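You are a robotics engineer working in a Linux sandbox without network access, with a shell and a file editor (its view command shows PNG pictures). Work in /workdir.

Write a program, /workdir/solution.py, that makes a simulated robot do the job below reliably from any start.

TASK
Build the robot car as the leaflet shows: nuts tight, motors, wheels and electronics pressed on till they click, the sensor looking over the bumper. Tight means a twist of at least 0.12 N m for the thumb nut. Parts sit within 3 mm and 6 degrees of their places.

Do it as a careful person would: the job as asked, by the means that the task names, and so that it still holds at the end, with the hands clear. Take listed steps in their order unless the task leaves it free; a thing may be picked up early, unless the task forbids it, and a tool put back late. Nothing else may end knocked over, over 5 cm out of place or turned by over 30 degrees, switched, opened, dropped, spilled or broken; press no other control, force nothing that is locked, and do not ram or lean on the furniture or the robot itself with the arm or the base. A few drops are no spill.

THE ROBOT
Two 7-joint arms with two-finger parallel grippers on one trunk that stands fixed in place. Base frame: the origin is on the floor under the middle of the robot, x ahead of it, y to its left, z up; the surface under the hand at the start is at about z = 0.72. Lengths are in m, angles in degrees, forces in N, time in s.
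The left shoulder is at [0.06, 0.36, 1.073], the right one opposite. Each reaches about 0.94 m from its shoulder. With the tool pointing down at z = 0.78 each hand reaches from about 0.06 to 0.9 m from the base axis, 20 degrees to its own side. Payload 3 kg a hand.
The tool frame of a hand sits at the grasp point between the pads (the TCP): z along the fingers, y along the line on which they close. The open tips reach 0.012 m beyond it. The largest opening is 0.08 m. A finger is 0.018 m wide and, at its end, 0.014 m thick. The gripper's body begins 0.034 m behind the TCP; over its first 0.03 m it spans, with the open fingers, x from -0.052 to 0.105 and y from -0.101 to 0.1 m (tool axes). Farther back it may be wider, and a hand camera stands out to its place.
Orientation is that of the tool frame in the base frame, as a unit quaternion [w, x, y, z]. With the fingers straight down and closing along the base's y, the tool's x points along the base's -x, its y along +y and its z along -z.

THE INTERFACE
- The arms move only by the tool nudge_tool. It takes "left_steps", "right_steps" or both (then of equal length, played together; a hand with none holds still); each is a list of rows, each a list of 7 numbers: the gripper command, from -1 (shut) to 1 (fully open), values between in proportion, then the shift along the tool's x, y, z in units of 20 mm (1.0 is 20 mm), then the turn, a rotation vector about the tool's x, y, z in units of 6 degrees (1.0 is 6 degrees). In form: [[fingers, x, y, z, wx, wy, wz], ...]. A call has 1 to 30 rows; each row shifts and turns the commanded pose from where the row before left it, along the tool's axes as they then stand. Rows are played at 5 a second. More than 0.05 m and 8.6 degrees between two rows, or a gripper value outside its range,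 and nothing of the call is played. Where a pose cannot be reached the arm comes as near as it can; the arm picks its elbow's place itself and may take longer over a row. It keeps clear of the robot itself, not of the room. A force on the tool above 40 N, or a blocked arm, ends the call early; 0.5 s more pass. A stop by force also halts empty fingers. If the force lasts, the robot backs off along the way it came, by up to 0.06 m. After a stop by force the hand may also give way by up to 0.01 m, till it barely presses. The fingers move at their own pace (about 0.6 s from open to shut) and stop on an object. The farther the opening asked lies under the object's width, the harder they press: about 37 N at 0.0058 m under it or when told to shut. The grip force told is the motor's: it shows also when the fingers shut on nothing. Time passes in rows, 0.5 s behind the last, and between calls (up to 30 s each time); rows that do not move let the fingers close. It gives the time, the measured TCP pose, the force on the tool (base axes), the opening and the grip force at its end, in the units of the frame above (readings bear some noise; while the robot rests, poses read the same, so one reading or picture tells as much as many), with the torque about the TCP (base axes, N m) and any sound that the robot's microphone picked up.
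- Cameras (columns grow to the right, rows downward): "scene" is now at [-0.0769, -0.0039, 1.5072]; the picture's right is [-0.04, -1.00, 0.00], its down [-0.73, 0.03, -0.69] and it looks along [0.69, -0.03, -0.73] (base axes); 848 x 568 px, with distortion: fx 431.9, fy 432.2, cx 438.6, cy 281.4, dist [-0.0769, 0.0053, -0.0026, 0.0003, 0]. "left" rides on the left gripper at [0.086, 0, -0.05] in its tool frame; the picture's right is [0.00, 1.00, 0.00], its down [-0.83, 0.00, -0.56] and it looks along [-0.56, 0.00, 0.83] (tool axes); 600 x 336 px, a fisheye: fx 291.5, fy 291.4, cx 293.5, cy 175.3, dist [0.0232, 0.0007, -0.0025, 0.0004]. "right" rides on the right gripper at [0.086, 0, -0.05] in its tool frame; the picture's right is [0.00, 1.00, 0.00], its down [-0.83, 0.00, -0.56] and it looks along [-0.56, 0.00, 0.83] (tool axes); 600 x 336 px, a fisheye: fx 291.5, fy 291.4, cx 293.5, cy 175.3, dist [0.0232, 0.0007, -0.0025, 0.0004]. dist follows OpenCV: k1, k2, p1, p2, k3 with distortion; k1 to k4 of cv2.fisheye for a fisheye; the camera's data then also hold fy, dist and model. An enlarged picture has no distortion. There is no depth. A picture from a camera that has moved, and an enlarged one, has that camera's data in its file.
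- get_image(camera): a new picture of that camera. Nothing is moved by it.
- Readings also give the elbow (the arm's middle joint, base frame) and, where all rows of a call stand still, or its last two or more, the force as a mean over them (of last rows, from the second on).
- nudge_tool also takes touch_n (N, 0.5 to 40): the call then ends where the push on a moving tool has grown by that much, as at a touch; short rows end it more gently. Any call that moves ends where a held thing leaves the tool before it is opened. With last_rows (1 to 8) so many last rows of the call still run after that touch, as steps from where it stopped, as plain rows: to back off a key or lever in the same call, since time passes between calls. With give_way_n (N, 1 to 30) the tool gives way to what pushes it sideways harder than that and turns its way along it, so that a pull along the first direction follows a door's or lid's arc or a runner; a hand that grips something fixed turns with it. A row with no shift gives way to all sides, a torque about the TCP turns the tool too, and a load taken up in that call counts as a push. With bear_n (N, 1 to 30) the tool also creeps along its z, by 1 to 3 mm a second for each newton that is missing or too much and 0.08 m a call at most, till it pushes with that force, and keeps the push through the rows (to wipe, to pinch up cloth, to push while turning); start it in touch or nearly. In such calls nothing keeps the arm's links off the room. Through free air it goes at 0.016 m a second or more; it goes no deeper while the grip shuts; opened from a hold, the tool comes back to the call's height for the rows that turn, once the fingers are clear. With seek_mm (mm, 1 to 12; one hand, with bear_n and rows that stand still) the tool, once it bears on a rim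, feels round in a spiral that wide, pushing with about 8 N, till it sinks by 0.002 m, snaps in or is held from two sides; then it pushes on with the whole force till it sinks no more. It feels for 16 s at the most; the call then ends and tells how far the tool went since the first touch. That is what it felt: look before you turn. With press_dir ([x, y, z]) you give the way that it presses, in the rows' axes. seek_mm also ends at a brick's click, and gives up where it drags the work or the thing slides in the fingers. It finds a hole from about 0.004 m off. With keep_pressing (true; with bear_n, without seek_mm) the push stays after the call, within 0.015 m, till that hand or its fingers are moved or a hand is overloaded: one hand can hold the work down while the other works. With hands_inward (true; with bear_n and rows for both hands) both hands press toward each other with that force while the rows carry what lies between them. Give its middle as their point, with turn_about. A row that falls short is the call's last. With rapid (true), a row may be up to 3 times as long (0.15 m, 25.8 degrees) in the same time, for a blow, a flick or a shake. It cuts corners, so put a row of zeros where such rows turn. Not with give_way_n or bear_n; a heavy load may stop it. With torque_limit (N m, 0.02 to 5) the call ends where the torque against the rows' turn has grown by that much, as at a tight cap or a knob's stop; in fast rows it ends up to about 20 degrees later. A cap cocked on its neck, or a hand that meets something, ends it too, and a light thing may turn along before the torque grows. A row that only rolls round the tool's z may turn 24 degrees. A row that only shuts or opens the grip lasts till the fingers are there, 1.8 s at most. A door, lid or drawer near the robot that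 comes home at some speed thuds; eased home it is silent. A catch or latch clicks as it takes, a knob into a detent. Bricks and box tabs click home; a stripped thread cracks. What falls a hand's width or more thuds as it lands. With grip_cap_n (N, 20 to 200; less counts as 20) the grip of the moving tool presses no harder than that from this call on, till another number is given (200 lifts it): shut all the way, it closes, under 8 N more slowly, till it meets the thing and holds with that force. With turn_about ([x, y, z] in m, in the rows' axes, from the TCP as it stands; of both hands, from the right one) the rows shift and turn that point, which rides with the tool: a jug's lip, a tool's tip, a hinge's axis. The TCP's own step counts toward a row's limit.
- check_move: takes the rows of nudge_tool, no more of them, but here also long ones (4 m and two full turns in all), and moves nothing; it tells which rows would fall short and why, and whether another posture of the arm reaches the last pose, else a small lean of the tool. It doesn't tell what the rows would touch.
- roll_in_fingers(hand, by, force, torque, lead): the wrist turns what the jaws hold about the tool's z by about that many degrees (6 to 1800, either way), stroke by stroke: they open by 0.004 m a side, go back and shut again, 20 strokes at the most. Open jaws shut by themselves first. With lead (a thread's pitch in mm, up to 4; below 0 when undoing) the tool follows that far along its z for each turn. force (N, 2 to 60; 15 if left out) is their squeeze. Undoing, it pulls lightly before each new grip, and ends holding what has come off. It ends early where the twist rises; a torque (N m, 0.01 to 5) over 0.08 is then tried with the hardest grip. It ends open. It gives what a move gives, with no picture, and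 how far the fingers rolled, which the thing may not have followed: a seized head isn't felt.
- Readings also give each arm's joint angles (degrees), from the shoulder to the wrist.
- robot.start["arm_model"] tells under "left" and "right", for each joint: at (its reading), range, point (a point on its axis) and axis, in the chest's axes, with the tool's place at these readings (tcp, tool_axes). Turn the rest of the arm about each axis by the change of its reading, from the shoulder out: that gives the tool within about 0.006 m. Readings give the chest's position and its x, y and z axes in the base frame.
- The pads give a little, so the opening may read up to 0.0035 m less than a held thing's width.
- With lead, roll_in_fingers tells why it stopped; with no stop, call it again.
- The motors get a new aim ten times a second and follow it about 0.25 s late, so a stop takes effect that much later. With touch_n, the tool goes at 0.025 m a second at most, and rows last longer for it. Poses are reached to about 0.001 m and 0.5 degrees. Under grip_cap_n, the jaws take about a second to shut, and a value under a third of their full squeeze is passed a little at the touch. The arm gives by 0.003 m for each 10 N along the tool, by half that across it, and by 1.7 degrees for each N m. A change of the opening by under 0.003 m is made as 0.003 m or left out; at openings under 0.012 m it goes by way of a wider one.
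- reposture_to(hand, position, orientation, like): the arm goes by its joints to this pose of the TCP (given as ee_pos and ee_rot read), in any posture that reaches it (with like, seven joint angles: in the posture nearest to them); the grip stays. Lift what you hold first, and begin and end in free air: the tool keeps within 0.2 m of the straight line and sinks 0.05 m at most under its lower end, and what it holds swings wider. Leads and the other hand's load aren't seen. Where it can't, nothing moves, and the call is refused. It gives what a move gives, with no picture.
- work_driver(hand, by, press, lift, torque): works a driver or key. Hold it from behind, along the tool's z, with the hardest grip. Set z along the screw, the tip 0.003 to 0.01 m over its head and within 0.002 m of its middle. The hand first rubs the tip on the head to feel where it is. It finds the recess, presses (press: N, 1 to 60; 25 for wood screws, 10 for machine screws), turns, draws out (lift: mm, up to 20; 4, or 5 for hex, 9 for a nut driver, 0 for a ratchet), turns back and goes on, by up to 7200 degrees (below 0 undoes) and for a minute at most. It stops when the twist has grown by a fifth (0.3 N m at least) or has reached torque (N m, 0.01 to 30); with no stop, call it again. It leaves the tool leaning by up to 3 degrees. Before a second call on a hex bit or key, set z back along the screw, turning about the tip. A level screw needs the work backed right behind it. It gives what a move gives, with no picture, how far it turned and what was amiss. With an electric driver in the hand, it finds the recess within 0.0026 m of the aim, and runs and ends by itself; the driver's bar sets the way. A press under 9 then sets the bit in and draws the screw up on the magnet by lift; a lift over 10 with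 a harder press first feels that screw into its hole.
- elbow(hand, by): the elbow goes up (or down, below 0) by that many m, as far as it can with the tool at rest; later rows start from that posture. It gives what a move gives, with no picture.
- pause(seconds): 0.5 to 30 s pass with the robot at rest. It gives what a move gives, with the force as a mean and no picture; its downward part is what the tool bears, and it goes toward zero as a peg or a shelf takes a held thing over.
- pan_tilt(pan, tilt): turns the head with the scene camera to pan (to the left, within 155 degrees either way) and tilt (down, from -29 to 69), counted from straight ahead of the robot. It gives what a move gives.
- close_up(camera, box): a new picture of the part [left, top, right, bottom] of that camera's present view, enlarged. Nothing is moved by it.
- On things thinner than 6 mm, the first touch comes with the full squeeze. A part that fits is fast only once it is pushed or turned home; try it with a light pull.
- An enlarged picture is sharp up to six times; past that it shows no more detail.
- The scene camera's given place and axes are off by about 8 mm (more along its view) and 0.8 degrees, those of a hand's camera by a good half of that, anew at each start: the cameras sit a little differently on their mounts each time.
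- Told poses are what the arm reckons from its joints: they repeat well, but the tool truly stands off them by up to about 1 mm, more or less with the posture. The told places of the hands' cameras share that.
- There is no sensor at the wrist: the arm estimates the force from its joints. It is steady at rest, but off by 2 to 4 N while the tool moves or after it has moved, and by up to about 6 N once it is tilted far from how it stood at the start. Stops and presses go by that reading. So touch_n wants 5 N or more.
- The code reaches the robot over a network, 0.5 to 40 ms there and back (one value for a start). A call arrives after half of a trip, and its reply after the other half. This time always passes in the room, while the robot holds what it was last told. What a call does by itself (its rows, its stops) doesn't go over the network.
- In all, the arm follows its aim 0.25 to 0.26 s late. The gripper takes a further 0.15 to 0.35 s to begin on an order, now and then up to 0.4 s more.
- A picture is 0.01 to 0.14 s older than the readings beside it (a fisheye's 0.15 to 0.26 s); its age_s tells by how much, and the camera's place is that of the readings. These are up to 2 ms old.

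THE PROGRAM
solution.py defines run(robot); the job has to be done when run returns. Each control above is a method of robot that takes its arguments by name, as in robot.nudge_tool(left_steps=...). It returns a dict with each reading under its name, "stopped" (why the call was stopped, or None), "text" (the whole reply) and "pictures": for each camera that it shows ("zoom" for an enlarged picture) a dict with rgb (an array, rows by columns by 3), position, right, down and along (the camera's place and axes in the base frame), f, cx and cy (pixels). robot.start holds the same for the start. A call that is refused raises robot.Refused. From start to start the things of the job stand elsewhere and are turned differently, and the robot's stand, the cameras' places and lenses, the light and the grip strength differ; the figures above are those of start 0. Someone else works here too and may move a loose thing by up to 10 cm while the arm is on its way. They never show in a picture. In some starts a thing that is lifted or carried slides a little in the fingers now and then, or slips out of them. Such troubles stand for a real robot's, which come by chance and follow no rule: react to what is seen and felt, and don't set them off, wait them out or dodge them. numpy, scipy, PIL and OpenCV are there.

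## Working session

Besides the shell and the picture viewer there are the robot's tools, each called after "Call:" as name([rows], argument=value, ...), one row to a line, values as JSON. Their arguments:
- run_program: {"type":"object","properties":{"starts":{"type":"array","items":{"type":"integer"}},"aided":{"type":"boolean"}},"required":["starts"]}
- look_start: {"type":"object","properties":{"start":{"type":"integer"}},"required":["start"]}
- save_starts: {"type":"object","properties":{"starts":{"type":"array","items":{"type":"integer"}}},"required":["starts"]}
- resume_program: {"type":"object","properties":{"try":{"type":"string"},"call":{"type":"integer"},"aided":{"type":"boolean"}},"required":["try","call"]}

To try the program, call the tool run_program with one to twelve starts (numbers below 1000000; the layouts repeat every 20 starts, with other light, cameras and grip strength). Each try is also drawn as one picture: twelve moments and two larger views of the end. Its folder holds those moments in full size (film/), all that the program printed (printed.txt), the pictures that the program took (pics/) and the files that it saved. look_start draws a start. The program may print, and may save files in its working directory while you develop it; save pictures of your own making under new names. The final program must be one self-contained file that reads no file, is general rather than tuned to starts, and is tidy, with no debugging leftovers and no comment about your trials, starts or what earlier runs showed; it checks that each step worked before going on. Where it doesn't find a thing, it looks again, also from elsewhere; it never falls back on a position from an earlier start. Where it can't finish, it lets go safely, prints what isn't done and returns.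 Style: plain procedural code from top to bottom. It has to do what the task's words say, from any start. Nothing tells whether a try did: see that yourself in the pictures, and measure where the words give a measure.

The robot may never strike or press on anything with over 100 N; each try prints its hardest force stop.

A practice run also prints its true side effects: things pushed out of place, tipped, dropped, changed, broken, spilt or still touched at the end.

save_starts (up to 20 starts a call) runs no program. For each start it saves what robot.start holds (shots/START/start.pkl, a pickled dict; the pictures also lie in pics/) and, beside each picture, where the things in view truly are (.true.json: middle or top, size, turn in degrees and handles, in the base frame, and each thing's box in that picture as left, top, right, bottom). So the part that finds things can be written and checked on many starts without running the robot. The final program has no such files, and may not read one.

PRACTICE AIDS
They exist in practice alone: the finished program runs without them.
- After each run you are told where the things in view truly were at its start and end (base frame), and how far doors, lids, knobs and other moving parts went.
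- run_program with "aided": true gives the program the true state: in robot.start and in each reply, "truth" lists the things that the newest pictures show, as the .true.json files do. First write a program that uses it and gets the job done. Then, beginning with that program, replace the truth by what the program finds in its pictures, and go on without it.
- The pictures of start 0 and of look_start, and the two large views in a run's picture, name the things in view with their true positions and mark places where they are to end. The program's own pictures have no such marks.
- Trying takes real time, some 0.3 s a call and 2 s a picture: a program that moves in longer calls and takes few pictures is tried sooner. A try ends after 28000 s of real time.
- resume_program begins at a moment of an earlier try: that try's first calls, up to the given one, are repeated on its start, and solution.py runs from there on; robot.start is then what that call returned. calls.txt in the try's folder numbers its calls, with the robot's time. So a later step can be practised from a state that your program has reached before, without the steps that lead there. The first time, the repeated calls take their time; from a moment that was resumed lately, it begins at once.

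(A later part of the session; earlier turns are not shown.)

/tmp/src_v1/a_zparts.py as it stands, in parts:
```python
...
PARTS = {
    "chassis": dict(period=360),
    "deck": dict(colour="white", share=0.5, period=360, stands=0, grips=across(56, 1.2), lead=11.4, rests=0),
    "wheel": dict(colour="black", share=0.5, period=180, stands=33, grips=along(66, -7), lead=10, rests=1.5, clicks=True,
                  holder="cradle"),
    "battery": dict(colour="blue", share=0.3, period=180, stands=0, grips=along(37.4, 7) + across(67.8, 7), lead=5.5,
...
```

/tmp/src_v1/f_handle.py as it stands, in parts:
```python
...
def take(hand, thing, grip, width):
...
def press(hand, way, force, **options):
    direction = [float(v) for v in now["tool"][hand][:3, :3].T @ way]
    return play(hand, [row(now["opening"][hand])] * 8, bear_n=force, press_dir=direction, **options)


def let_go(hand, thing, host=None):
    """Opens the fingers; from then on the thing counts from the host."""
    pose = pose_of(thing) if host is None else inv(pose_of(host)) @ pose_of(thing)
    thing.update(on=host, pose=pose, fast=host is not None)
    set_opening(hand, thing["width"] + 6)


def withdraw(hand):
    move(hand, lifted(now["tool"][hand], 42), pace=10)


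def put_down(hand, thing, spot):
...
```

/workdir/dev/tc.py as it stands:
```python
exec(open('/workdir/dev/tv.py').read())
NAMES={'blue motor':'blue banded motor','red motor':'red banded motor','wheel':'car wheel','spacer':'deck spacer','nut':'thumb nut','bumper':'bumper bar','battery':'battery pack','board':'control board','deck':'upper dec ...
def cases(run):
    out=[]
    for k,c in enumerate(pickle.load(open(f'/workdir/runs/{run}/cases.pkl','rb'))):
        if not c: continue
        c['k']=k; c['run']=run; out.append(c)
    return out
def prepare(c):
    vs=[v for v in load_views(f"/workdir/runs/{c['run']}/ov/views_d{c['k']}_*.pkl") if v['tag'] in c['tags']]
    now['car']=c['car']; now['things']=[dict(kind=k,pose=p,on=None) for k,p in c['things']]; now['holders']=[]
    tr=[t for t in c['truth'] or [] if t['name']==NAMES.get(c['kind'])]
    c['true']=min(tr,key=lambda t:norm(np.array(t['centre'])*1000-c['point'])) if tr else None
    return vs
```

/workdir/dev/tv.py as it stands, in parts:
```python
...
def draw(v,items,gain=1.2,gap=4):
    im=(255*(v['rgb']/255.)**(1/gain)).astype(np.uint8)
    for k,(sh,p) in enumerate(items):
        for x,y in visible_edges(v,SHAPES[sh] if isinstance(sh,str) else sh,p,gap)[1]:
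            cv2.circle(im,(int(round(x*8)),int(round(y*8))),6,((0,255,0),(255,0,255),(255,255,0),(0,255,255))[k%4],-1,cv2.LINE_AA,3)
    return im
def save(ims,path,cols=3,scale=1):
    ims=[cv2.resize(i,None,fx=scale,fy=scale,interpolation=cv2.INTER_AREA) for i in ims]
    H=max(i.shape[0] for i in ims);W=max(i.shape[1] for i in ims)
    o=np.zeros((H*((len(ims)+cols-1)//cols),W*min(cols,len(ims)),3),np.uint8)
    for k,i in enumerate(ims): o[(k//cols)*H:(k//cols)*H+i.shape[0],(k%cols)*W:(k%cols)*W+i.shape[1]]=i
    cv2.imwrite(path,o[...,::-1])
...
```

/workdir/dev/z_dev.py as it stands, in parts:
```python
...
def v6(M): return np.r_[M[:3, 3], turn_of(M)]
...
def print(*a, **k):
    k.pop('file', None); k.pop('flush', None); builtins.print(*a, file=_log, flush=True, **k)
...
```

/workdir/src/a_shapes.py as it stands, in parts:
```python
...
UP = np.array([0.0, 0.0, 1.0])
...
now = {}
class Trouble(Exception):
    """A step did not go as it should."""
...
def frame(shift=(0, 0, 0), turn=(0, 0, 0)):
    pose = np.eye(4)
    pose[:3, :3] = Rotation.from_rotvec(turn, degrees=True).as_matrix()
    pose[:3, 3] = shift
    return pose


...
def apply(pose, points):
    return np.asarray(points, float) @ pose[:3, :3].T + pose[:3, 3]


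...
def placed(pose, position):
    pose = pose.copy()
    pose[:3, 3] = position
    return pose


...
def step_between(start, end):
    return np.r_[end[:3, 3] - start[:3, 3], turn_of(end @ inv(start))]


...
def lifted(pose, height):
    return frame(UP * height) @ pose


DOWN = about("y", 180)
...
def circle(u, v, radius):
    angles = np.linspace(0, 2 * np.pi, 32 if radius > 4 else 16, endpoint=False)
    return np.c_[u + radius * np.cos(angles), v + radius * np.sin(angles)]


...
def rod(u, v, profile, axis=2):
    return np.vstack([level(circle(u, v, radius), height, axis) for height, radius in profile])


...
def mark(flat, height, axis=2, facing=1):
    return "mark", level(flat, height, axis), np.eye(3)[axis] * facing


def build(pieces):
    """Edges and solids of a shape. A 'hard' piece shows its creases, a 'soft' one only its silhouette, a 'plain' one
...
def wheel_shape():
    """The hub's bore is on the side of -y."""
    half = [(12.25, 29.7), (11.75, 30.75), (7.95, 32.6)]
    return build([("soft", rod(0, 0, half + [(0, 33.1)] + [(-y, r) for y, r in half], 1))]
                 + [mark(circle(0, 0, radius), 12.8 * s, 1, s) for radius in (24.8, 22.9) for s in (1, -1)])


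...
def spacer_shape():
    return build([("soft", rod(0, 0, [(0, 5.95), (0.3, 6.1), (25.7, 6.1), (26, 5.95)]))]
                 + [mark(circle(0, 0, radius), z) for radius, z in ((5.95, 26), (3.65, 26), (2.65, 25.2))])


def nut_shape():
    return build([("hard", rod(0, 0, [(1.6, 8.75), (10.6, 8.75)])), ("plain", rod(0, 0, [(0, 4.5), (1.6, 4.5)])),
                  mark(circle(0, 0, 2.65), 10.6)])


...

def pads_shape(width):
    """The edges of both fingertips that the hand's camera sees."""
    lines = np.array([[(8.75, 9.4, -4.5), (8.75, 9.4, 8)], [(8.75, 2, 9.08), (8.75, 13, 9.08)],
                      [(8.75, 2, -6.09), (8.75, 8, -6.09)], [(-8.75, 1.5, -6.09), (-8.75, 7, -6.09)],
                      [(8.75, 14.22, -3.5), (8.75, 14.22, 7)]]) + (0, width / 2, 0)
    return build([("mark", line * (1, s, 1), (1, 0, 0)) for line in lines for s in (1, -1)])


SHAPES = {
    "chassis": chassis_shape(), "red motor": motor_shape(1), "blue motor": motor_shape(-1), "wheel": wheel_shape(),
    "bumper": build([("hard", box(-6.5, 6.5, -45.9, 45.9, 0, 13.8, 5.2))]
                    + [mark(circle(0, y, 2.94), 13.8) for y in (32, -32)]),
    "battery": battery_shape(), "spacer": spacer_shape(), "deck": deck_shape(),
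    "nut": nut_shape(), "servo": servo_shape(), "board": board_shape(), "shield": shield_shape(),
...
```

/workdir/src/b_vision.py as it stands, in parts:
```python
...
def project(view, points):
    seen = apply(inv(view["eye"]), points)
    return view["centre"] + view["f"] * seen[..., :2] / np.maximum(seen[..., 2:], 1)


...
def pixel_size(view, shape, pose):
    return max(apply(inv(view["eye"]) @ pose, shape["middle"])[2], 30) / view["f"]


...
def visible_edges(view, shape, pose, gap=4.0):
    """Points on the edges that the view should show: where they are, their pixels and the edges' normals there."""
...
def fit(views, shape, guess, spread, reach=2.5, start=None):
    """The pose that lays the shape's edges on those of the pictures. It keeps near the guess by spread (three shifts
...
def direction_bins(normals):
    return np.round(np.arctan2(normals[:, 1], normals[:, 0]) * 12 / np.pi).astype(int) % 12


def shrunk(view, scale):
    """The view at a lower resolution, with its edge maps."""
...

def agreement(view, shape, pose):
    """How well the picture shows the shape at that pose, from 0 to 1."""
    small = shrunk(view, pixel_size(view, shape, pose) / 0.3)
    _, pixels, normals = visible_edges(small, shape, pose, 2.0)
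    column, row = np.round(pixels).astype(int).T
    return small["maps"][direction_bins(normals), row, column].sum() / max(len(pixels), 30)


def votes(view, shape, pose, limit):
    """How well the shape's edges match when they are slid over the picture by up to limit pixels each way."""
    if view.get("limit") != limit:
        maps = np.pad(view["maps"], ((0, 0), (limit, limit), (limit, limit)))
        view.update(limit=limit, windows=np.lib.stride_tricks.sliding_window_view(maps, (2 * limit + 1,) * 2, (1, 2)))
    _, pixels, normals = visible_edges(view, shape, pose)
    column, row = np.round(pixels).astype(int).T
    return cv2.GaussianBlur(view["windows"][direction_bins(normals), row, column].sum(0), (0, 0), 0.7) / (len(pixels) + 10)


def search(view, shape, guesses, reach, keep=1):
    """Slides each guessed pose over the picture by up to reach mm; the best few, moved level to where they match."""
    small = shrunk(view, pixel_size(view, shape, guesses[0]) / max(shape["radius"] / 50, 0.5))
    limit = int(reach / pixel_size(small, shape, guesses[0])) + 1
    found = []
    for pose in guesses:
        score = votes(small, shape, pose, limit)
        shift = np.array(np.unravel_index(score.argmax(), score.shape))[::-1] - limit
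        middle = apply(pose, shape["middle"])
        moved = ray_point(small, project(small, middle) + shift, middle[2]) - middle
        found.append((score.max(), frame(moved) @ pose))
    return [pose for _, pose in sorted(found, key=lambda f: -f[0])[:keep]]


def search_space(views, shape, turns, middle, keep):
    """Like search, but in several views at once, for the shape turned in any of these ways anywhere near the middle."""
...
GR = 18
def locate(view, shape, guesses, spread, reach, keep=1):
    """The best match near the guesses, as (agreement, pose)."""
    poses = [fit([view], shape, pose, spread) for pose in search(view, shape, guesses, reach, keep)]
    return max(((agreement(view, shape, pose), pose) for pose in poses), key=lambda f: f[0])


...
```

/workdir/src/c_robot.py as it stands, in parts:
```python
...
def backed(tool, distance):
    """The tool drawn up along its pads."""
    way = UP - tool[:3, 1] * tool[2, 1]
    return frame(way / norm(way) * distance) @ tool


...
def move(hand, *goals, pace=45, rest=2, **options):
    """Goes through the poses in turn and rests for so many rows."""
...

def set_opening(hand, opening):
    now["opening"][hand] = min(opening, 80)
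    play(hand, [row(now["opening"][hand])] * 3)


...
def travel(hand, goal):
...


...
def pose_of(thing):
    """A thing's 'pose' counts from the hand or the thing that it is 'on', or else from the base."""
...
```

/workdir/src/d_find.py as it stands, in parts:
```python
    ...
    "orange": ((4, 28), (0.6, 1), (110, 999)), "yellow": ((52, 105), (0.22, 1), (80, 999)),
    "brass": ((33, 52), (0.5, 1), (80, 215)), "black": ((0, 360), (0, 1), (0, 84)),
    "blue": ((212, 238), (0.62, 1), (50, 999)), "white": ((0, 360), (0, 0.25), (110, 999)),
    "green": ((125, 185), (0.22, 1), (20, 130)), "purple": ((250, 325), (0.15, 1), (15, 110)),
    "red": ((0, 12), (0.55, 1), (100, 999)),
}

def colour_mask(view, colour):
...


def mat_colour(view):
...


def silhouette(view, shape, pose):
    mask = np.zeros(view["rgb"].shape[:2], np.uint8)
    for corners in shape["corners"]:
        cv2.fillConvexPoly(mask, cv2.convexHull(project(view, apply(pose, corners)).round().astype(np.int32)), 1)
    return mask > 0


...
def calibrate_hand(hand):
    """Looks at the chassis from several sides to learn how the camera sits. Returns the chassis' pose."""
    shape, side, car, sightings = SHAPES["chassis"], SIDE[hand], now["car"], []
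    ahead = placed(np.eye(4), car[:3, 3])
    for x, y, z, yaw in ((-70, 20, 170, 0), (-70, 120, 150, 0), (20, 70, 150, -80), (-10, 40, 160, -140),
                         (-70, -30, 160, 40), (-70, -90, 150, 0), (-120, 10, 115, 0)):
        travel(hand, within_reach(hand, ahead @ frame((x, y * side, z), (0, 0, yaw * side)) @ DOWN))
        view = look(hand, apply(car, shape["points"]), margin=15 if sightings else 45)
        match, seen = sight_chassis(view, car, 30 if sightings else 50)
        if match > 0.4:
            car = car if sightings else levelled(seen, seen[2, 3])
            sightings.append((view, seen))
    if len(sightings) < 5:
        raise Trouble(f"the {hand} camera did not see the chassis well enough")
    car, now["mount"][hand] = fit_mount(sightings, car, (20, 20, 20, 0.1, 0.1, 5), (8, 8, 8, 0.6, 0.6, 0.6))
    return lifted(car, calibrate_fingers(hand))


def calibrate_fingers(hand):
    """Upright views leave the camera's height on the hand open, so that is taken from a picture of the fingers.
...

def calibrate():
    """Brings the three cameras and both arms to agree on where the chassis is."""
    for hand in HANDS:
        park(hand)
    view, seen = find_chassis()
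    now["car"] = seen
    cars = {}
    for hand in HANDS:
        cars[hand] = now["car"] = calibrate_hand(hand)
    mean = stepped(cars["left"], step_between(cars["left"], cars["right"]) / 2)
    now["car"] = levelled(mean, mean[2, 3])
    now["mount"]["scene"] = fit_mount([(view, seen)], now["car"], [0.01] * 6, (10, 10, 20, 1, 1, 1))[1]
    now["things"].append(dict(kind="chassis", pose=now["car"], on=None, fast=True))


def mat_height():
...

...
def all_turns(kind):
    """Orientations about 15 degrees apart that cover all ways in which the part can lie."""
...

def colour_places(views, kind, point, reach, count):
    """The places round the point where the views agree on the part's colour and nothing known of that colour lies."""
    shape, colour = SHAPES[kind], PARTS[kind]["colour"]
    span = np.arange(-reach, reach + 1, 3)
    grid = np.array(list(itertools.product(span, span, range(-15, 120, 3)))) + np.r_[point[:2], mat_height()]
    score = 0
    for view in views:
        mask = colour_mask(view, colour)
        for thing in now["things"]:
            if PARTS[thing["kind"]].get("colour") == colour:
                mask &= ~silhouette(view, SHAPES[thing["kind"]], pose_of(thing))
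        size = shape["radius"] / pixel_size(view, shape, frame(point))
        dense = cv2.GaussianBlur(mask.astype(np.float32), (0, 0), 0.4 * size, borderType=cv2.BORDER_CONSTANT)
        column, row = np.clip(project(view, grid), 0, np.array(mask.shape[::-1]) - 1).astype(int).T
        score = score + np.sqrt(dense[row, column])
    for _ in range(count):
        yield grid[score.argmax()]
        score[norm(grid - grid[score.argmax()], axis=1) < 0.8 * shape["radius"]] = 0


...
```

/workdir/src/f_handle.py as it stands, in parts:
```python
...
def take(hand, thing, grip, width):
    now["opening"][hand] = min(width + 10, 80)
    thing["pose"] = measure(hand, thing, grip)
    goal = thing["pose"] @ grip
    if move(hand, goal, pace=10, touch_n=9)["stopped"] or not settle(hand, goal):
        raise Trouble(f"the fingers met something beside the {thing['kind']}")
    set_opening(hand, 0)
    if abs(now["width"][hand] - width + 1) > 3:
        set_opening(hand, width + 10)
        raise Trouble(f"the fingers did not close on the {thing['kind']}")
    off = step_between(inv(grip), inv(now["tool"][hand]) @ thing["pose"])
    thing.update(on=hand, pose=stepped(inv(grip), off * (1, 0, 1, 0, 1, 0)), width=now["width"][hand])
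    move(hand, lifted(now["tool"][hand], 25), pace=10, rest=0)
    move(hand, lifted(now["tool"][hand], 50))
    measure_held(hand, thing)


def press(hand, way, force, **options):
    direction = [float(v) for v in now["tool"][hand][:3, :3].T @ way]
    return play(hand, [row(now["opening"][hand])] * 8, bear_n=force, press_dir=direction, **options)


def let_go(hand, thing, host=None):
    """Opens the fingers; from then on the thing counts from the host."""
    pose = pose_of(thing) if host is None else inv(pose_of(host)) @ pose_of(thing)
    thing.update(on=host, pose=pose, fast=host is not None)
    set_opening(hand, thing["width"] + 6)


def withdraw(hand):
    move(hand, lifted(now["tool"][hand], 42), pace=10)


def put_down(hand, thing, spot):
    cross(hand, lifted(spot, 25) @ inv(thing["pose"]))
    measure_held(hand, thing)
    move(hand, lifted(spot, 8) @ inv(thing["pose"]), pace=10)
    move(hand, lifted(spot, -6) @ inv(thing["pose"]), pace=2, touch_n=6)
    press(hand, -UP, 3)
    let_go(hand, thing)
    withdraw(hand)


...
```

```bash
cd /workdir; python - <<'E'
p='src/d_find.py'; s=open(p).read()
old=s[s.index('    return lifted(car, calibrate_fingers(hand))'):s.index('def calibrate():')]
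new='''    rise = feel_plate(hand, car) - car[2, 3]
    now["mount"][hand] = inv(now["lens"][hand]) @ frame((0, 0, -rise)) @ now["lens"][hand] @ now["mount"][hand]
    return lifted(car, rise)


def feel_plate(hand, car):
    """The height of the chassis' plate by a light touch. Upright views leave it open how high the camera sits."""
    over = placed(DOWN, apply(car, (8, 0, 12)))
    now["opening"][hand] = 20
    travel(hand, lifted(over, 25))
    if not move(hand, lifted(over, -25), pace=2, touch_n=6)["stopped"]:
        raise Trouble(f"the {hand} hand did not feel the chassis")
    press(hand, -UP, 4)
    height = now["tool"][hand][2, 3] - 12
    withdraw(hand)
    return height


'''
s=s.replace(old,new)
s=s.replace('"black": ((0, 360), (0, 1), (0, 84))','"black": ((0, 360), (0, 0.36), (0, 95))')
open(p,'w').write(s)
p='src/a_shapes.py'; s=open(p).read()
old=s[s.index('def pads_shape('):s.index('SHAPES = {')]
s=s.replace(old,'')
s=s.replace('(15, 2)','(9, 2)')
open(p,'w').write(s)
p='src/f_handle.py'; s=open(p).read()
a=s[s.index('def press('):s.index('def let_go(')]; b=s[s.index('def withdraw('):s.index('def put_down(')]
s=s.replace(a,'').replace(b,''); open(p,'w').write(s)
p='src/c_robot.py'; s=open(p).read()
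s=s.replace('def set_opening(',a+b.replace('lifted(now','backed(now')+'def set_opening('); open(p,'w').write(s)
E
cat > /tmp/m3.py <<'E'
exec(open('/workdir/dev/tc.py').read())
for c in cases('028_start64'):
    if c['k'] not in (1,14,16): continue
    vs=prepare(c); sh=SHAPES[c['kind']]; t=c['true']
    p=frame(np.array(t['centre'])*1000+(0,0,1),UP*(t['yaw']+90))@frame(-sh['middle']*(0,0,1))
    for d in (4,1.5): p=fit(vs,sh,p,(20,)*6,d)
    print(c['kind'],[round(float(agreement(v,sh,p)),2) for v in vs],v6(p),[ (m-apply(p,sh['middle'])) for m in colour_places(vs,c['kind'],c['point'],50+sh['radius']/2,2)])
    mid=apply(p,sh['middle'])
    for GR in (18,12):
        t0=time.time(); r=search_space(vs,sh,all_turns(c['kind']),mid+(3,-4,5),60)
        print(GR,[int(norm(step_between(p,q)[3:])) for q in r],time.time()-t0)
E
python /tmp/m3.py
```

```text
blue motor [0.75, 0.77, 0.74] [ 612.1  -199.3   741.12   -0.14    0.29   -9.56] [array([-6.7 ,  8.72, -4.29]), array([-15.7 ,   5.72,  22.71])]
18 [176, 167, 168, 169, 179, 92, 175, 179, 176, 179, 174, 178, 175, 177, 170, 82, 176, 176, 149, 164, 136, 173, 178, 174, 176, 174, 95, 165, 92, 167, 16, 174, 6, 173, 157, 165, 104, 162, 99, 95, 18, 158, 171, 93, 137, 12, 107, 179, 115, 175, 167, 171, 166, 170, 22, 174, 158, 162, 178, 170] 13.738303184509277
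12 [179, 175, 169, 176, 151, 149, 173, 104, 171, 174, 162, 167, 179, 82, 179, 174, 167, 111, 123, 95, 93, 68, 176, 175, 161, 107, 179, 178, 59, 116, 177, 63, 177, 164, 174, 93, 92, 179, 136, 99, 176, 124, 176, 172, 59, 102, 92, 117, 178, 70, 6, 157, 132, 178, 99, 168, 177, 175, 128, 170] 12.544531345367432
board [0.51, 0.68, 0.66] [ 509.59 -167.19  740.79    1.01   -0.09   27.38] [array([ 6.8 , -2.86,  2.2 ]), array([ 3.8 , -5.86, 32.2 ])]
18 [161, 154, 177, 142, 142, 51, 152, 172, 171, 126, 156, 174, 174, 162, 160, 34, 139, 179, 154, 124, 148, 172, 173, 173, 174, 163, 159, 131, 147, 170, 144, 176, 155, 172, 153, 162, 164, 140, 165, 162, 144, 157, 154, 138, 155, 168, 112, 169, 163, 160, 138, 138, 179, 35, 172, 83, 40, 164, 125, 29] 12.823135375976562
12 [178, 110, 119, 172, 112, 110, 134, 115, 142, 154, 121, 125, 163, 138, 164, 133, 131, 113, 177, 161, 126, 124, 155, 75, 171, 147, 153, 161, 127, 142, 104, 113, 120, 108, 161, 145, 143, 138, 81, 60, 173, 88, 108, 113, 79, 115, 170, 116, 51, 140, 111, 102, 130, 131, 104, 164, 66, 152, 101, 126] 12.204549551010132
deck [0.69, 0.64, 0.72] [ 431.92 -230.4   745.65    0.2    -2.91    0.36] [array([  5.15,   3.31, -21.24]), array([-15.85,  -8.69,  44.76])]
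18 [151, 166, 179, 176, 175, 172, 163, 165, 173, 177, 138, 166, 73, 177, 163, 152, 174, 120, 8, 25, 73, 179, 151, 170, 179, 178, 178, 176, 176, 120, 131, 14, 150, 173, 105, 20, 158, 178, 170, 166, 171, 166, 77, 171, 175, 178, 107, 162, 105, 165, 174, 166, 16, 167, 173, 108, 164, 175, 48, 171] 25.301249504089355
12 [176, 166, 177, 174, 151, 173, 178, 120, 179, 165, 73, 158, 77, 175, 138, 120, 163, 166, 163, 170, 152, 73, 176, 172, 20, 14, 105, 177, 179, 167, 170, 178, 173, 166, 8, 105, 25, 131, 48, 173, 165, 174, 106, 175, 178, 169, 171, 151, 28, 150, 109, 179, 176, 59, 166, 158, 107, 162, 178, 166] 23.019066095352173
```

```bash
cd /workdir; cat > /tmp/m4.py <<'E'
exec(open('/workdir/dev/tc.py').read())
ims=[]
for c in cases('028_start64'):
    if c['k'] not in (3,9,15,6): continue
    vs=prepare(c); sh=SHAPES[c['kind']]
    mid=np.array(c['true']['centre'])*1000+(0,0,3) if c['true'] else next(colour_places(vs,c['kind'],c['point'],60,1))
    for v in vs:
        u=project(v,mid); r=int(sh['radius']*1.3/pixel_size(v,sh,frame(mid)))
        ims.append(cv2.resize(cv2.getRectSubPix(v['rgb'],(2*r,2*r),tuple(map(float,u))),(400,400),interpolation=cv2.INTER_CUBIC))
save(ims,'/tmp/s.png',3)
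E
python /tmp/m4.py
```

```text
(no output)
```

View /tmp/s.png

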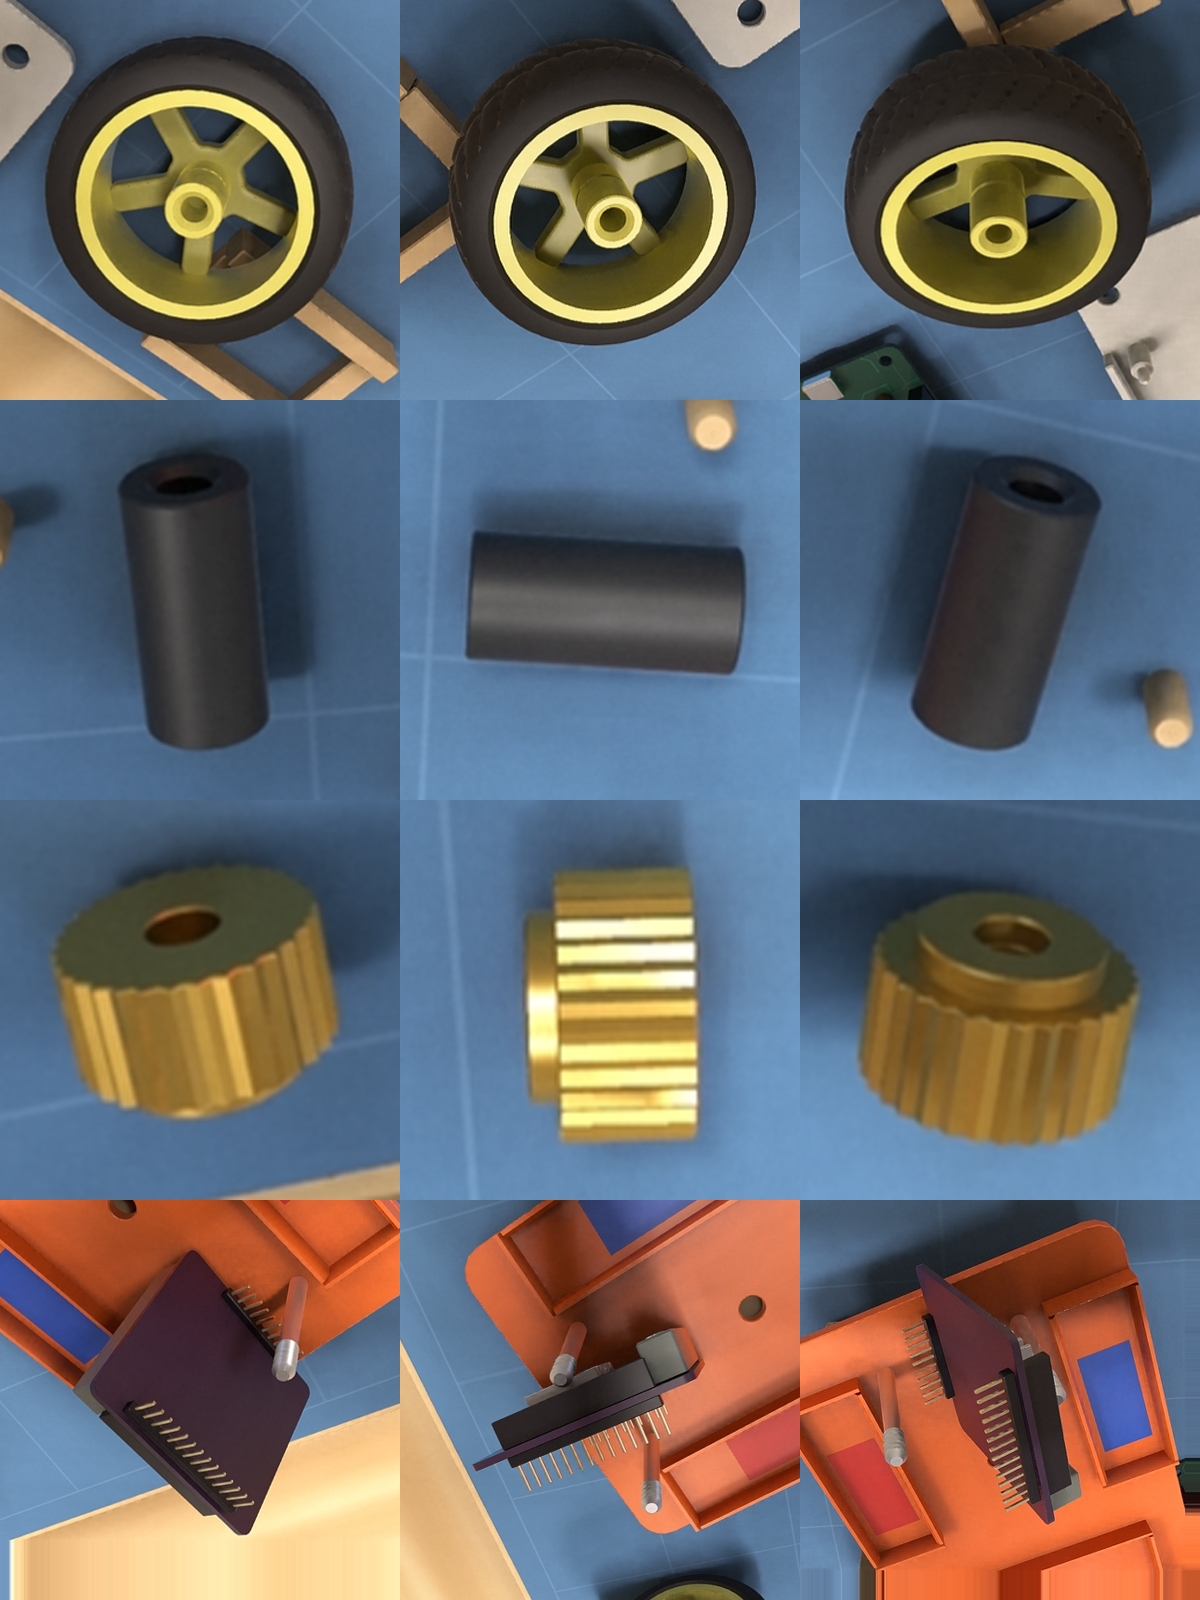

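```bash
cd /workdir; python - <<'E'
p='src/a_shapes.py'; s=open(p).read()
s=s.replace('''                 + [mark(circle(0, 0, radius), 12.8 * s, 1, s) for radius in (24.8, 22.9) for s in (1, -1)])''','''                 + [mark(circle(0, 0, radius), 12.8, 1) for radius in (24.8, 22.9)]
                 + [mark(circle(0, 0, radius), -12.8, 1, -1) for radius in (24.8, 21.6, 5.9, 2.8)])''')
s=s.replace('''    return build([("hard", rod(0, 0, [(1.6, 8.75), (10.6, 8.75)])), ("plain", rod(0, 0, [(0, 4.5), (1.6, 4.5)])),
                  mark(circle(0, 0, 2.65), 10.6)])''','''    return build([("hard", rod(0, 0, [(1.7, 8.75), (10.6, 8.75)])), ("hard", rod(0, 0, [(0, 6.3), (1.7, 6.3)])),
                  mark(circle(0, 0, 2.65), 10.6), mark(circle(0, 0, 2.65), 0, 2, -1)])''')
s=s.replace('''                 + [mark(circle(0, 0, radius), z) for radius, z in ((5.95, 26), (3.65, 26), (2.65, 25.2))])''','''                 + [mark(circle(0, 0, radius), 13 + s * z, 2, s) for radius, z in ((5.95, 13), (3.65, 13), (2.65, 12.2))
                    for s in (1, -1)])''')
open(p,'w').write(s)

p='src/b_vision.py'; s=open(p).read()
old=s[s.index('def votes('):s.index('def locate(')]
orig=open('/tmp/src_v1/b_vision.py').read(); orig=orig[orig.index('def search('):orig.index('def locate(')]
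s=s.replace(old,orig)
old=s[s.index('def agreement('):s.index('def search(')]
new='''def edge_matches(view, shape, pose):
    """How clearly the picture shows each bit of the shape's edges at that pose, from 0 to 1."""
    small = shrunk(view, pixel_size(view, shape, pose) / 0.3)
    _, pixels, normals = visible_edges(small, shape, pose, 2.0)
    column, row = np.round(pixels).astype(int).T
    return small["maps"][direction_bins(normals), row, column]


def agreement(view, shape, pose):
    matches = edge_matches(view, shape, pose)
    return matches.sum() / max(len(matches), 30)


'''
s=s.replace(old,new); open(p,'w').write(s)

p='src/d_find.py'; s=open(p).read()
s=s.replace('''    "red": ((0, 12), (0.55, 1), (100, 999)),
''','''    "red": ((0, 12), (0.55, 1), (100, 999)), "mat": ((195, 222), (0.36, 0.62), (30, 999)),
    "plate": ((6, 28), (0.45, 1), (50, 999)), "wood": ((28, 50), (0.2, 0.5), (90, 999)),
''')
s=s.replace('''def silhouette(view, shape, pose):
    mask = np.zeros(view["rgb"].shape[:2], np.uint8)''','''def silhouette(view, shape, pose):
    mask = np.zeros(view["image"].shape[:2], np.uint8)''')
old=s[s.index('def colour_places('):]
new='''def likeness(view, kind, point):
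    """The view as a coarse map of how likely each pixel shows that part, from -1 to 1."""
    colour = PARTS[kind]["colour"]
    likely = np.where(colour_mask(view, colour), 1, 0.4)
    for thing in now["things"]:
        alike = PARTS[thing["kind"]].get("colour") == colour
        likely[silhouette(view, SHAPES[thing["kind"]], pose_of(thing)) & (alike | (likely < 1))] = -0.3
    for backdrop in ("mat", "plate", "wood"):
        likely[colour_mask(view, backdrop) & (likely < 1)] = -1
    scale = 20 * pixel_size(view, SHAPES[kind], frame(point)) / SHAPES[kind]["radius"]
    image = cv2.resize(likely.astype(np.float32), None, fx=scale, fy=scale, interpolation=cv2.INTER_AREA)
    return dict(view, image=image, f=view["f"] * scale, centre=(view["centre"] + 0.5) * scale - 0.5)


def likely_places(maps, shape, point, reach, count):
    """The places round the point where all maps show a blob of the shape's size."""
    span = np.arange(-reach, reach + 1, 3)
    grid = np.array(list(itertools.product(span, span, range(-15, 120, 3)))) + np.r_[point[:2], mat_height()]
    score = 0
    for view in maps:
        dense = cv2.GaussianBlur(np.pad(np.maximum(view["image"], 0), 1), (0, 0), 8, borderType=cv2.BORDER_CONSTANT)
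        column, row = np.clip(project(view, grid) + 1.5, 0, np.array(dense.shape[::-1]) - 1).astype(int).T
        score = score + np.sqrt(dense[row, column])
    for _ in range(count):
        yield grid[score.argmax()]
        score[norm(grid - grid[score.argmax()], axis=1) < shape["radius"]] = 0


def match_silhouettes(maps, shape, turns, middle):
    """Each of those orientations at the place near the middle where it covers the likeliest pixels, best first."""
    shifts = np.array(list(itertools.product(range(-10, 11), repeat=3))) * shape["radius"] / 16
    windows = []
    for view in maps:
        centre = project(view, middle)
        patch = cv2.warpAffine(view["image"], np.c_[np.eye(2), 45 - centre], (91, 91))
        template = dict(view, image=np.zeros((51, 51)), centre=view["centre"] + 25 - centre)
        column, row = np.clip(project(view, middle + shifts) - centre + 20.5, 0, 40).astype(int).T
        windows.append((patch, template, row * 41 + column))
    found = []
    for turn in turns:
        pose = frame(middle) @ turn @ frame(-shape["middle"])
        score = sum(cv2.matchTemplate(patch, silhouette(template, shape, pose).astype(np.float32), cv2.TM_CCORR).take(at)
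                    for patch, template, at in windows)
        found.append((score.max(), frame(shifts[score.argmax()]) @ pose))
    return sorted(found, key=lambda f: -f[0])


def find_lying(views, kind, point, reach):
    shape, found = SHAPES[kind], []
    maps = [likeness(view, kind, point) for view in views]
    for middle in likely_places(maps, shape, point, reach, 2):
        for score, pose in match_silhouettes(maps, shape, all_turns(kind), middle)[:30]:
            for distance in (shape["radius"] / 7, 1.5):
                pose = fit(views, shape, pose, (20,) * 6, distance)
            found.append((sum((edge_matches(view, shape, pose) - 0.25).sum() for view in views), pose, middle, score))
    return found
'''
s=s.replace(old,new); open(p,'w').write(s)
E
cat > /tmp/m2.py <<'E'
exec(open('/workdir/dev/tc.py').read())
ims=[]; sel=[int(a) for a in sys.argv[2:]]
for c in cases(sys.argv[1]):
    if sel and c['k'] not in sel: continue
    vs=prepare(c); sh=SHAPES[c['kind']]; t0=time.time()
    found=find_lying(vs,c['kind'],c['point'],50+sh['radius']/2)
    k=int(np.argmax([f[0] for f in found])); m,p,mid,sc=found[k]; ax=1 if c['kind']=='wheel' else 2
    same=[norm(apply(f[1],sh['middle'])-apply(p,sh['middle']))<3 and f[1][:3,ax]@p[:3,ax]>0.98 for f in found]
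    other=max([f[0] for f,s in zip(found,same) if not s],default=0)
    print(c['k'],c['kind'],'ranks',np.nonzero(same)[0][:4],sum(same),'%.0f other %.0f'%(m,other),'%.2f'%np.mean([agreement(v,sh,p) for v in vs]),'sil %.0f/%.0f'%(sc,max(f[3] for f in found)),'off',(mid-apply(p,sh['middle'])).round(),'tilt %.0f'%np.degrees(np.arccos(p[2,ax])),c['true'] and ((apply(p,sh['middle'])-np.array(c['true']['centre'])*1000).round(),c['true']['tilt']),'%.0fs'%(time.time()-t0),flush=True)
    ims+=[draw(v,[(sh,p)],gap=5) for v in vs]
save(ims,f'/tmp/s{sel[:1]}.png'.replace('[','').replace(']',''),6,300/600)
E
python /tmp/m2.py 028_start64 1 2 3 5 6 7 8 9 > /tmp/a.txt & python /tmp/m2.py 028_start64 11 12 13 14 15 16 > /tmp/b.txt; wait; cat /tmp/a.txt /tmp/b.txt
```

```text
1 blue motor ranks [ 0  1  9 10] 11 978 other 598 0.76 sil 282/598 off [-4. -0. 32.] tilt 0 (array([-2., -6.,  1.]), 0) 48s
2 wheel ranks [ 0  2  5 30] 7 846 other 783 0.80 sil 1876/2219 off [-3. -1. 16.] tilt 89 (array([-0.,  1.,  4.]), 90) 28s
3 wheel ranks [31 38 40 47] 5 1927 other 1063 0.85 sil 2098/2191 off [ 14. -11.  -1.] tilt 167 (array([-0.,  1.,  1.]), 167) 27s
5 sensor ranks [0 2 3 7] 15 693 other 352 0.73 sil 1325/1377 off [-1.  1.  2.] tilt 90 None 55s
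6 spacer ranks [0 1 2 7] 10 286 other 252 0.72 sil 888/1113 off [-0. -1.  1.] tilt 90 (array([0., 0., 4.]), 90) 13s
7 spacer ranks [0 1 4 7] 8 269 other 268 0.72 sil 1296/1359 off [-0. -0.  2.] tilt 85 (array([-1.,  1.,  1.]), 95) 17s
8 spacer ranks [31 32 38 44] 6 368 other 367 0.81 sil -195/-90 off [-0. -1.  9.] tilt 0 (array([0., 1., 4.]), 0) 16s
9 nut ranks [0 1 4 5] 14 194 other 133 0.60 sil 1300/1479 off [ 0. -1.  5.] tilt 91 (array([0., 0., 3.]), 90) 12s
11 nut ranks [1 2 4 5] 9 205 other 114 0.68 sil 1673/1737 off [1. 0. 1.] tilt 1 (array([-0.,  0.,  2.]), 0) 10s
12 bumper ranks [ 2  4  7 17] 8 818 other 713 0.73 sil 566/601 off [-3.  2. -3.] tilt 5 (array([-0.,  0.,  2.]), 6) 31s
13 battery ranks [0 5 6 9] 21 466 other 344 0.72 sil 671/1155 off [-1.  9. 27.] tilt 160 (array([-0.,  0.,  4.]), 158) 25s
14 board ranks [0 2 3 4] 6 1060 other 363 0.62 sil 1067/1067 off [ 1.  0. -4.] tilt 1 (array([-0.,  1.,  1.]), 0) 55s
15 shield ranks [ 1  2 21 25] 6 638 other 94 0.69 sil -9/272 off [ 1. -1.  6.] tilt 113 None 64s
16 deck ranks [2 3 8 9] 10 2222 other 1528 0.68 sil 1038/1038 off [ 17.   3. -18.] tilt 3 (array([-1.,  1.,  1.]), 3) 77s
```

```bash
cd /workdir; cat > /tmp/m1.py <<'E'
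exec(open('/workdir/dev/tc.py').read())
ims=[]
for c in cases(sys.argv[1]):
    for v in prepare(c):
        m=likeness(v,c['kind'],c['point'])['image']; im=cv2.resize(((m+1)*127).astype(np.uint8),(600,600),interpolation=cv2.INTER_NEAREST); ims.append(np.dstack([im]*3))
        if c['k']==8:
            u=project(v,np.array(c['true']['centre'])*1000+(0,0,3)).astype(int); print(v['hsv'][u[1]-4:u[1]+4,u[0]-10:u[0]+10].reshape(-1,3).mean(0), mat_colour(v), v['rgb'][u[1],u[0]])
save(ims,'/tmp/s.png',6,220/600)
E
python /tmp/m1.py 028_start64
```

```text
[216.24   0.32  38.37] [ 86. 119. 155.] [26 31 35]
[218.93   0.26  56.69] [100. 140. 180.] [63 63 68]
[215.95   0.46  46.88] [106. 148. 190.] [31 40 51]
```

View /tmp/s.png

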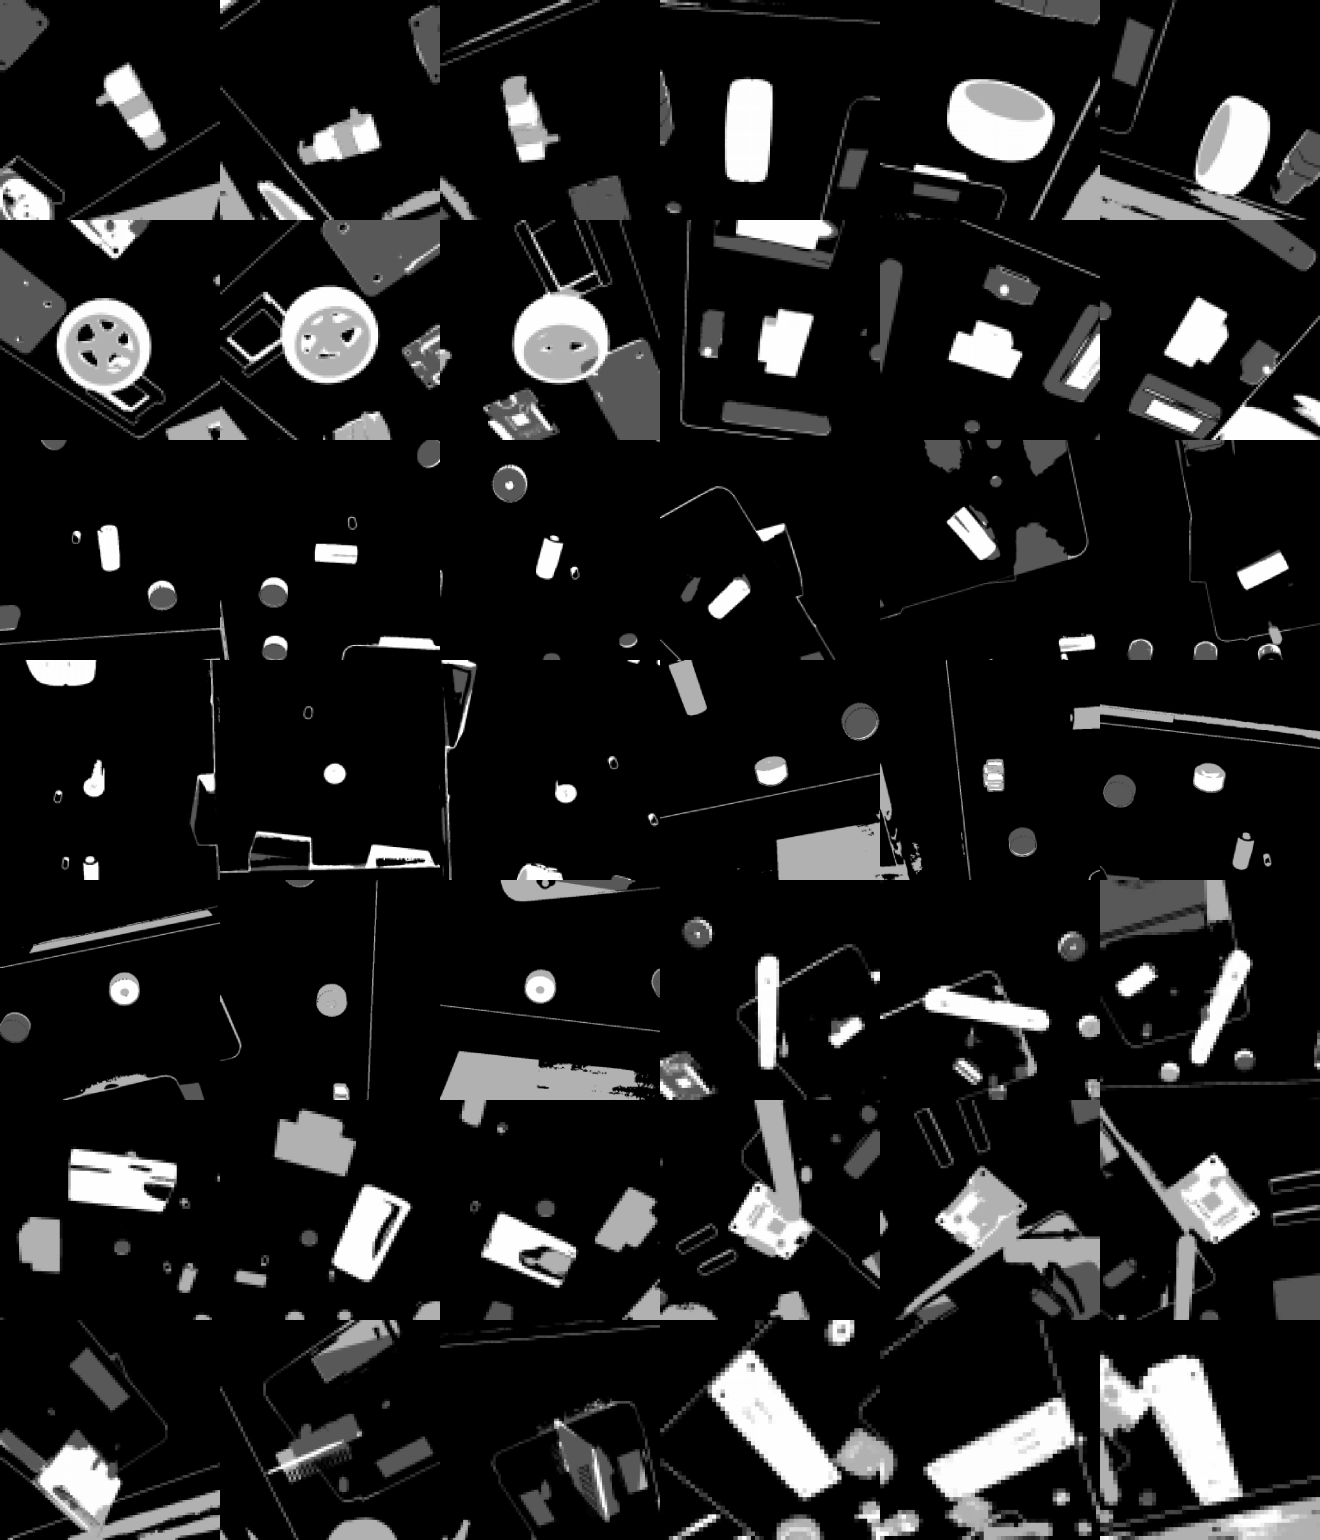

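```bash
cd /workdir; python - <<'E'
p='src/d_find.py'; s=open(p).read()
s=s.replace('"black": ((0, 360), (0, 0.36), (0, 95))','"black": ((0, 360), (0, 1), (0, 84))')
s=s.replace('(0.36, 0.62), (30, 999))','(0.3, 0.62), (60, 999))').replace('(0.45, 1), (50, 999))','(0.4, 1), (60, 999))')
s=s.replace('''    for thing in now["things"]:
        alike = PARTS[thing["kind"]].get("colour") == colour''','''    for thing in now["things"][1:]:
        alike = PARTS[thing["kind"]]["colour"] == colour''')
s=s.replace('likely[colour_mask(view, backdrop) & (likely < 1)] = -1','likely[colour_mask(view, backdrop)] = -1')
s=s.replace('''    for corners in shape["corners"]:
        cv2.fillConvexPoly(mask, cv2.convexHull(project(view, apply(pose, corners)).round().astype(np.int32)), 1)
    return mask > 0''','''    pixels = project(view, apply(pose, np.vstack(shape["corners"]))).round().astype(np.int32)
    for piece in np.split(pixels, np.cumsum([len(corners) for corners in shape["corners"][:-1]], dtype=int)):
        cv2.fillConvexPoly(mask, cv2.convexHull(piece), 1)
    return mask > 0''')
old=s[s.index('def find_lying('):]
new='''def find_lying(views, kind, point, reach):
    """The pose of a part near the point, however it lies, or None."""
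    shape, found = SHAPES[kind], [(0, 0, None, 0)]
    maps = [likeness(view, kind, point) for view in views]
    for middle in likely_places(maps, shape, point, reach, 3):
        for pose in match_silhouettes(maps, shape, all_turns(kind), middle)[:30]:
            for distance in (shape["radius"] / 7, 1.5):
                pose = fit(views, shape, pose, (20,) * 6, distance)
            matches = np.concatenate([edge_matches(view, shape, pose) for view in views])
            likely = np.concatenate([view["image"][silhouette(view, shape, pose)] for view in maps])
            found.append(((matches - 0.25).sum(), matches.mean(), pose, likely.mean()))
        if max(found, key=lambda f: f[0])[1] > 0.55:
            break
    return max(found, key=lambda f: f[0])
'''
s=s.replace(old,new)
s=s.replace('''    return sorted(found, key=lambda f: -f[0])


def find_lying''','''    return [pose for _, pose in sorted(found, key=lambda f: -f[0])]


def find_lying''')
open(p,'w').write(s)
E
cat > /tmp/m2.py <<'E'
exec(open('/workdir/dev/tc.py').read())
ims=[]; sel=[a.split(':') for a in sys.argv[2:]]; C={c['k']:c for c in cases(sys.argv[1])}
for k,*kind in sel:
    c=C[int(k)]; kind=kind[0] if kind else c['kind']
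    vs=prepare(c); sh=SHAPES[kind]; t0=time.time()
    ev,m,p,lk=find_lying(vs,kind,c['point'],50+sh['radius']/2); ax=1 if kind=='wheel' else 2
    if p is None: print(k,kind,None); continue
    print(c['k'],c['kind'],'as',kind,'ev %.0f m %.2f likely %.2f'%(ev,m,lk),'tilt %.0f'%np.degrees(np.arccos(p[2,ax])),c['true'] and ((apply(p,sh['middle'])-np.array(c['true']['centre'])*1000).round(),c['true']['tilt']),'%.0fs'%(time.time()-t0),flush=True)
    ims+=[draw(v,[(sh,p)],gap=5) for v in vs]
save(ims,f'/tmp/s{sel[0][0]}.png',6,300/600)
E
python /tmp/m2.py 028_start64 1 2 3 5 6 7 8 9 5:spacer 9:spacer 3:nut 1:nut 7:nut 13:servo > /tmp/a.txt & python /tmp/m2.py 028_start64 11 12 13 14 15 16 15:spacer 14:spacer 16:sensor 6:nut > /tmp/b.txt; wait; cat /tmp/a.txt /tmp/b.txt
```

```text
1 blue motor as blue motor ev 977 m 0.76 likely 0.49 tilt 0 (array([-2., -6.,  1.]), 0) 23s
2 wheel as wheel ev 845 m 0.81 likely 0.75 tilt 89 (array([-0.,  1.,  4.]), 90) 14s
3 wheel as wheel ev 1924 m 0.85 likely 0.63 tilt 167 (array([-0.,  1.,  1.]), 167) 29s
5 sensor as sensor ev 693 m 0.72 likely 0.77 tilt 90 None 28s
6 spacer as spacer ev 251 m 0.71 likely 0.73 tilt 90 (array([0., 0., 4.]), 90) 6s
7 spacer as spacer ev 270 m 0.73 likely 0.74 tilt 95 (array([-1.,  1.,  1.]), 95) 10s
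8 spacer as spacer ev 367 m 0.81 likely 0.64 tilt 180 (array([0., 1., 4.]), 0) 9s
9 nut as nut ev 194 m 0.60 likely 0.62 tilt 91 (array([0., 0., 3.]), 90) 6s
5 sensor as spacer ev 12 m 0.27 likely 0.40 tilt 86 None 19s
9 nut as spacer ev 303 m 0.76 likely 0.41 tilt 92 (array([57., 31.,  1.]), 90) 6s
3 nut None
1 blue motor as nut ev 34 m 0.31 likely 0.39 tilt 22 (array([10., -2.,  4.]), 0) 19s
7 spacer as nut ev 45 m 0.33 likely 0.18 tilt 79 (array([-2., -1.,  3.]), 95) 27s
13 servo None
11 nut as nut ev 205 m 0.68 likely 0.60 tilt 1 (array([-0.,  0.,  2.]), 0) 5s
12 bumper as bumper ev 825 m 0.73 likely 0.59 tilt 5 (array([-0.,  0.,  2.]), 6) 15s
13 battery as battery ev 466 m 0.72 likely 0.58 tilt 160 (array([-0.,  0.,  4.]), 158) 13s
14 board as board ev 1060 m 0.62 likely 0.52 tilt 1 (array([-0.,  1.,  1.]), 0) 28s
15 shield as shield ev 638 m 0.69 likely 0.31 tilt 113 None 30s
16 deck as deck ev 2221 m 0.69 likely 0.77 tilt 3 (array([-1.,  1.,  1.]), 3) 33s
15 spacer None
14 board as spacer ev 64 m 0.34 likely 1.00 tilt 98 (array([ 6., -5., -1.]), 0) 20s
16 sensor None
6 spacer as nut ev 54 m 0.36 likely 0.26 tilt 94 (array([-1.,  0., -1.]), 90) 18s
```

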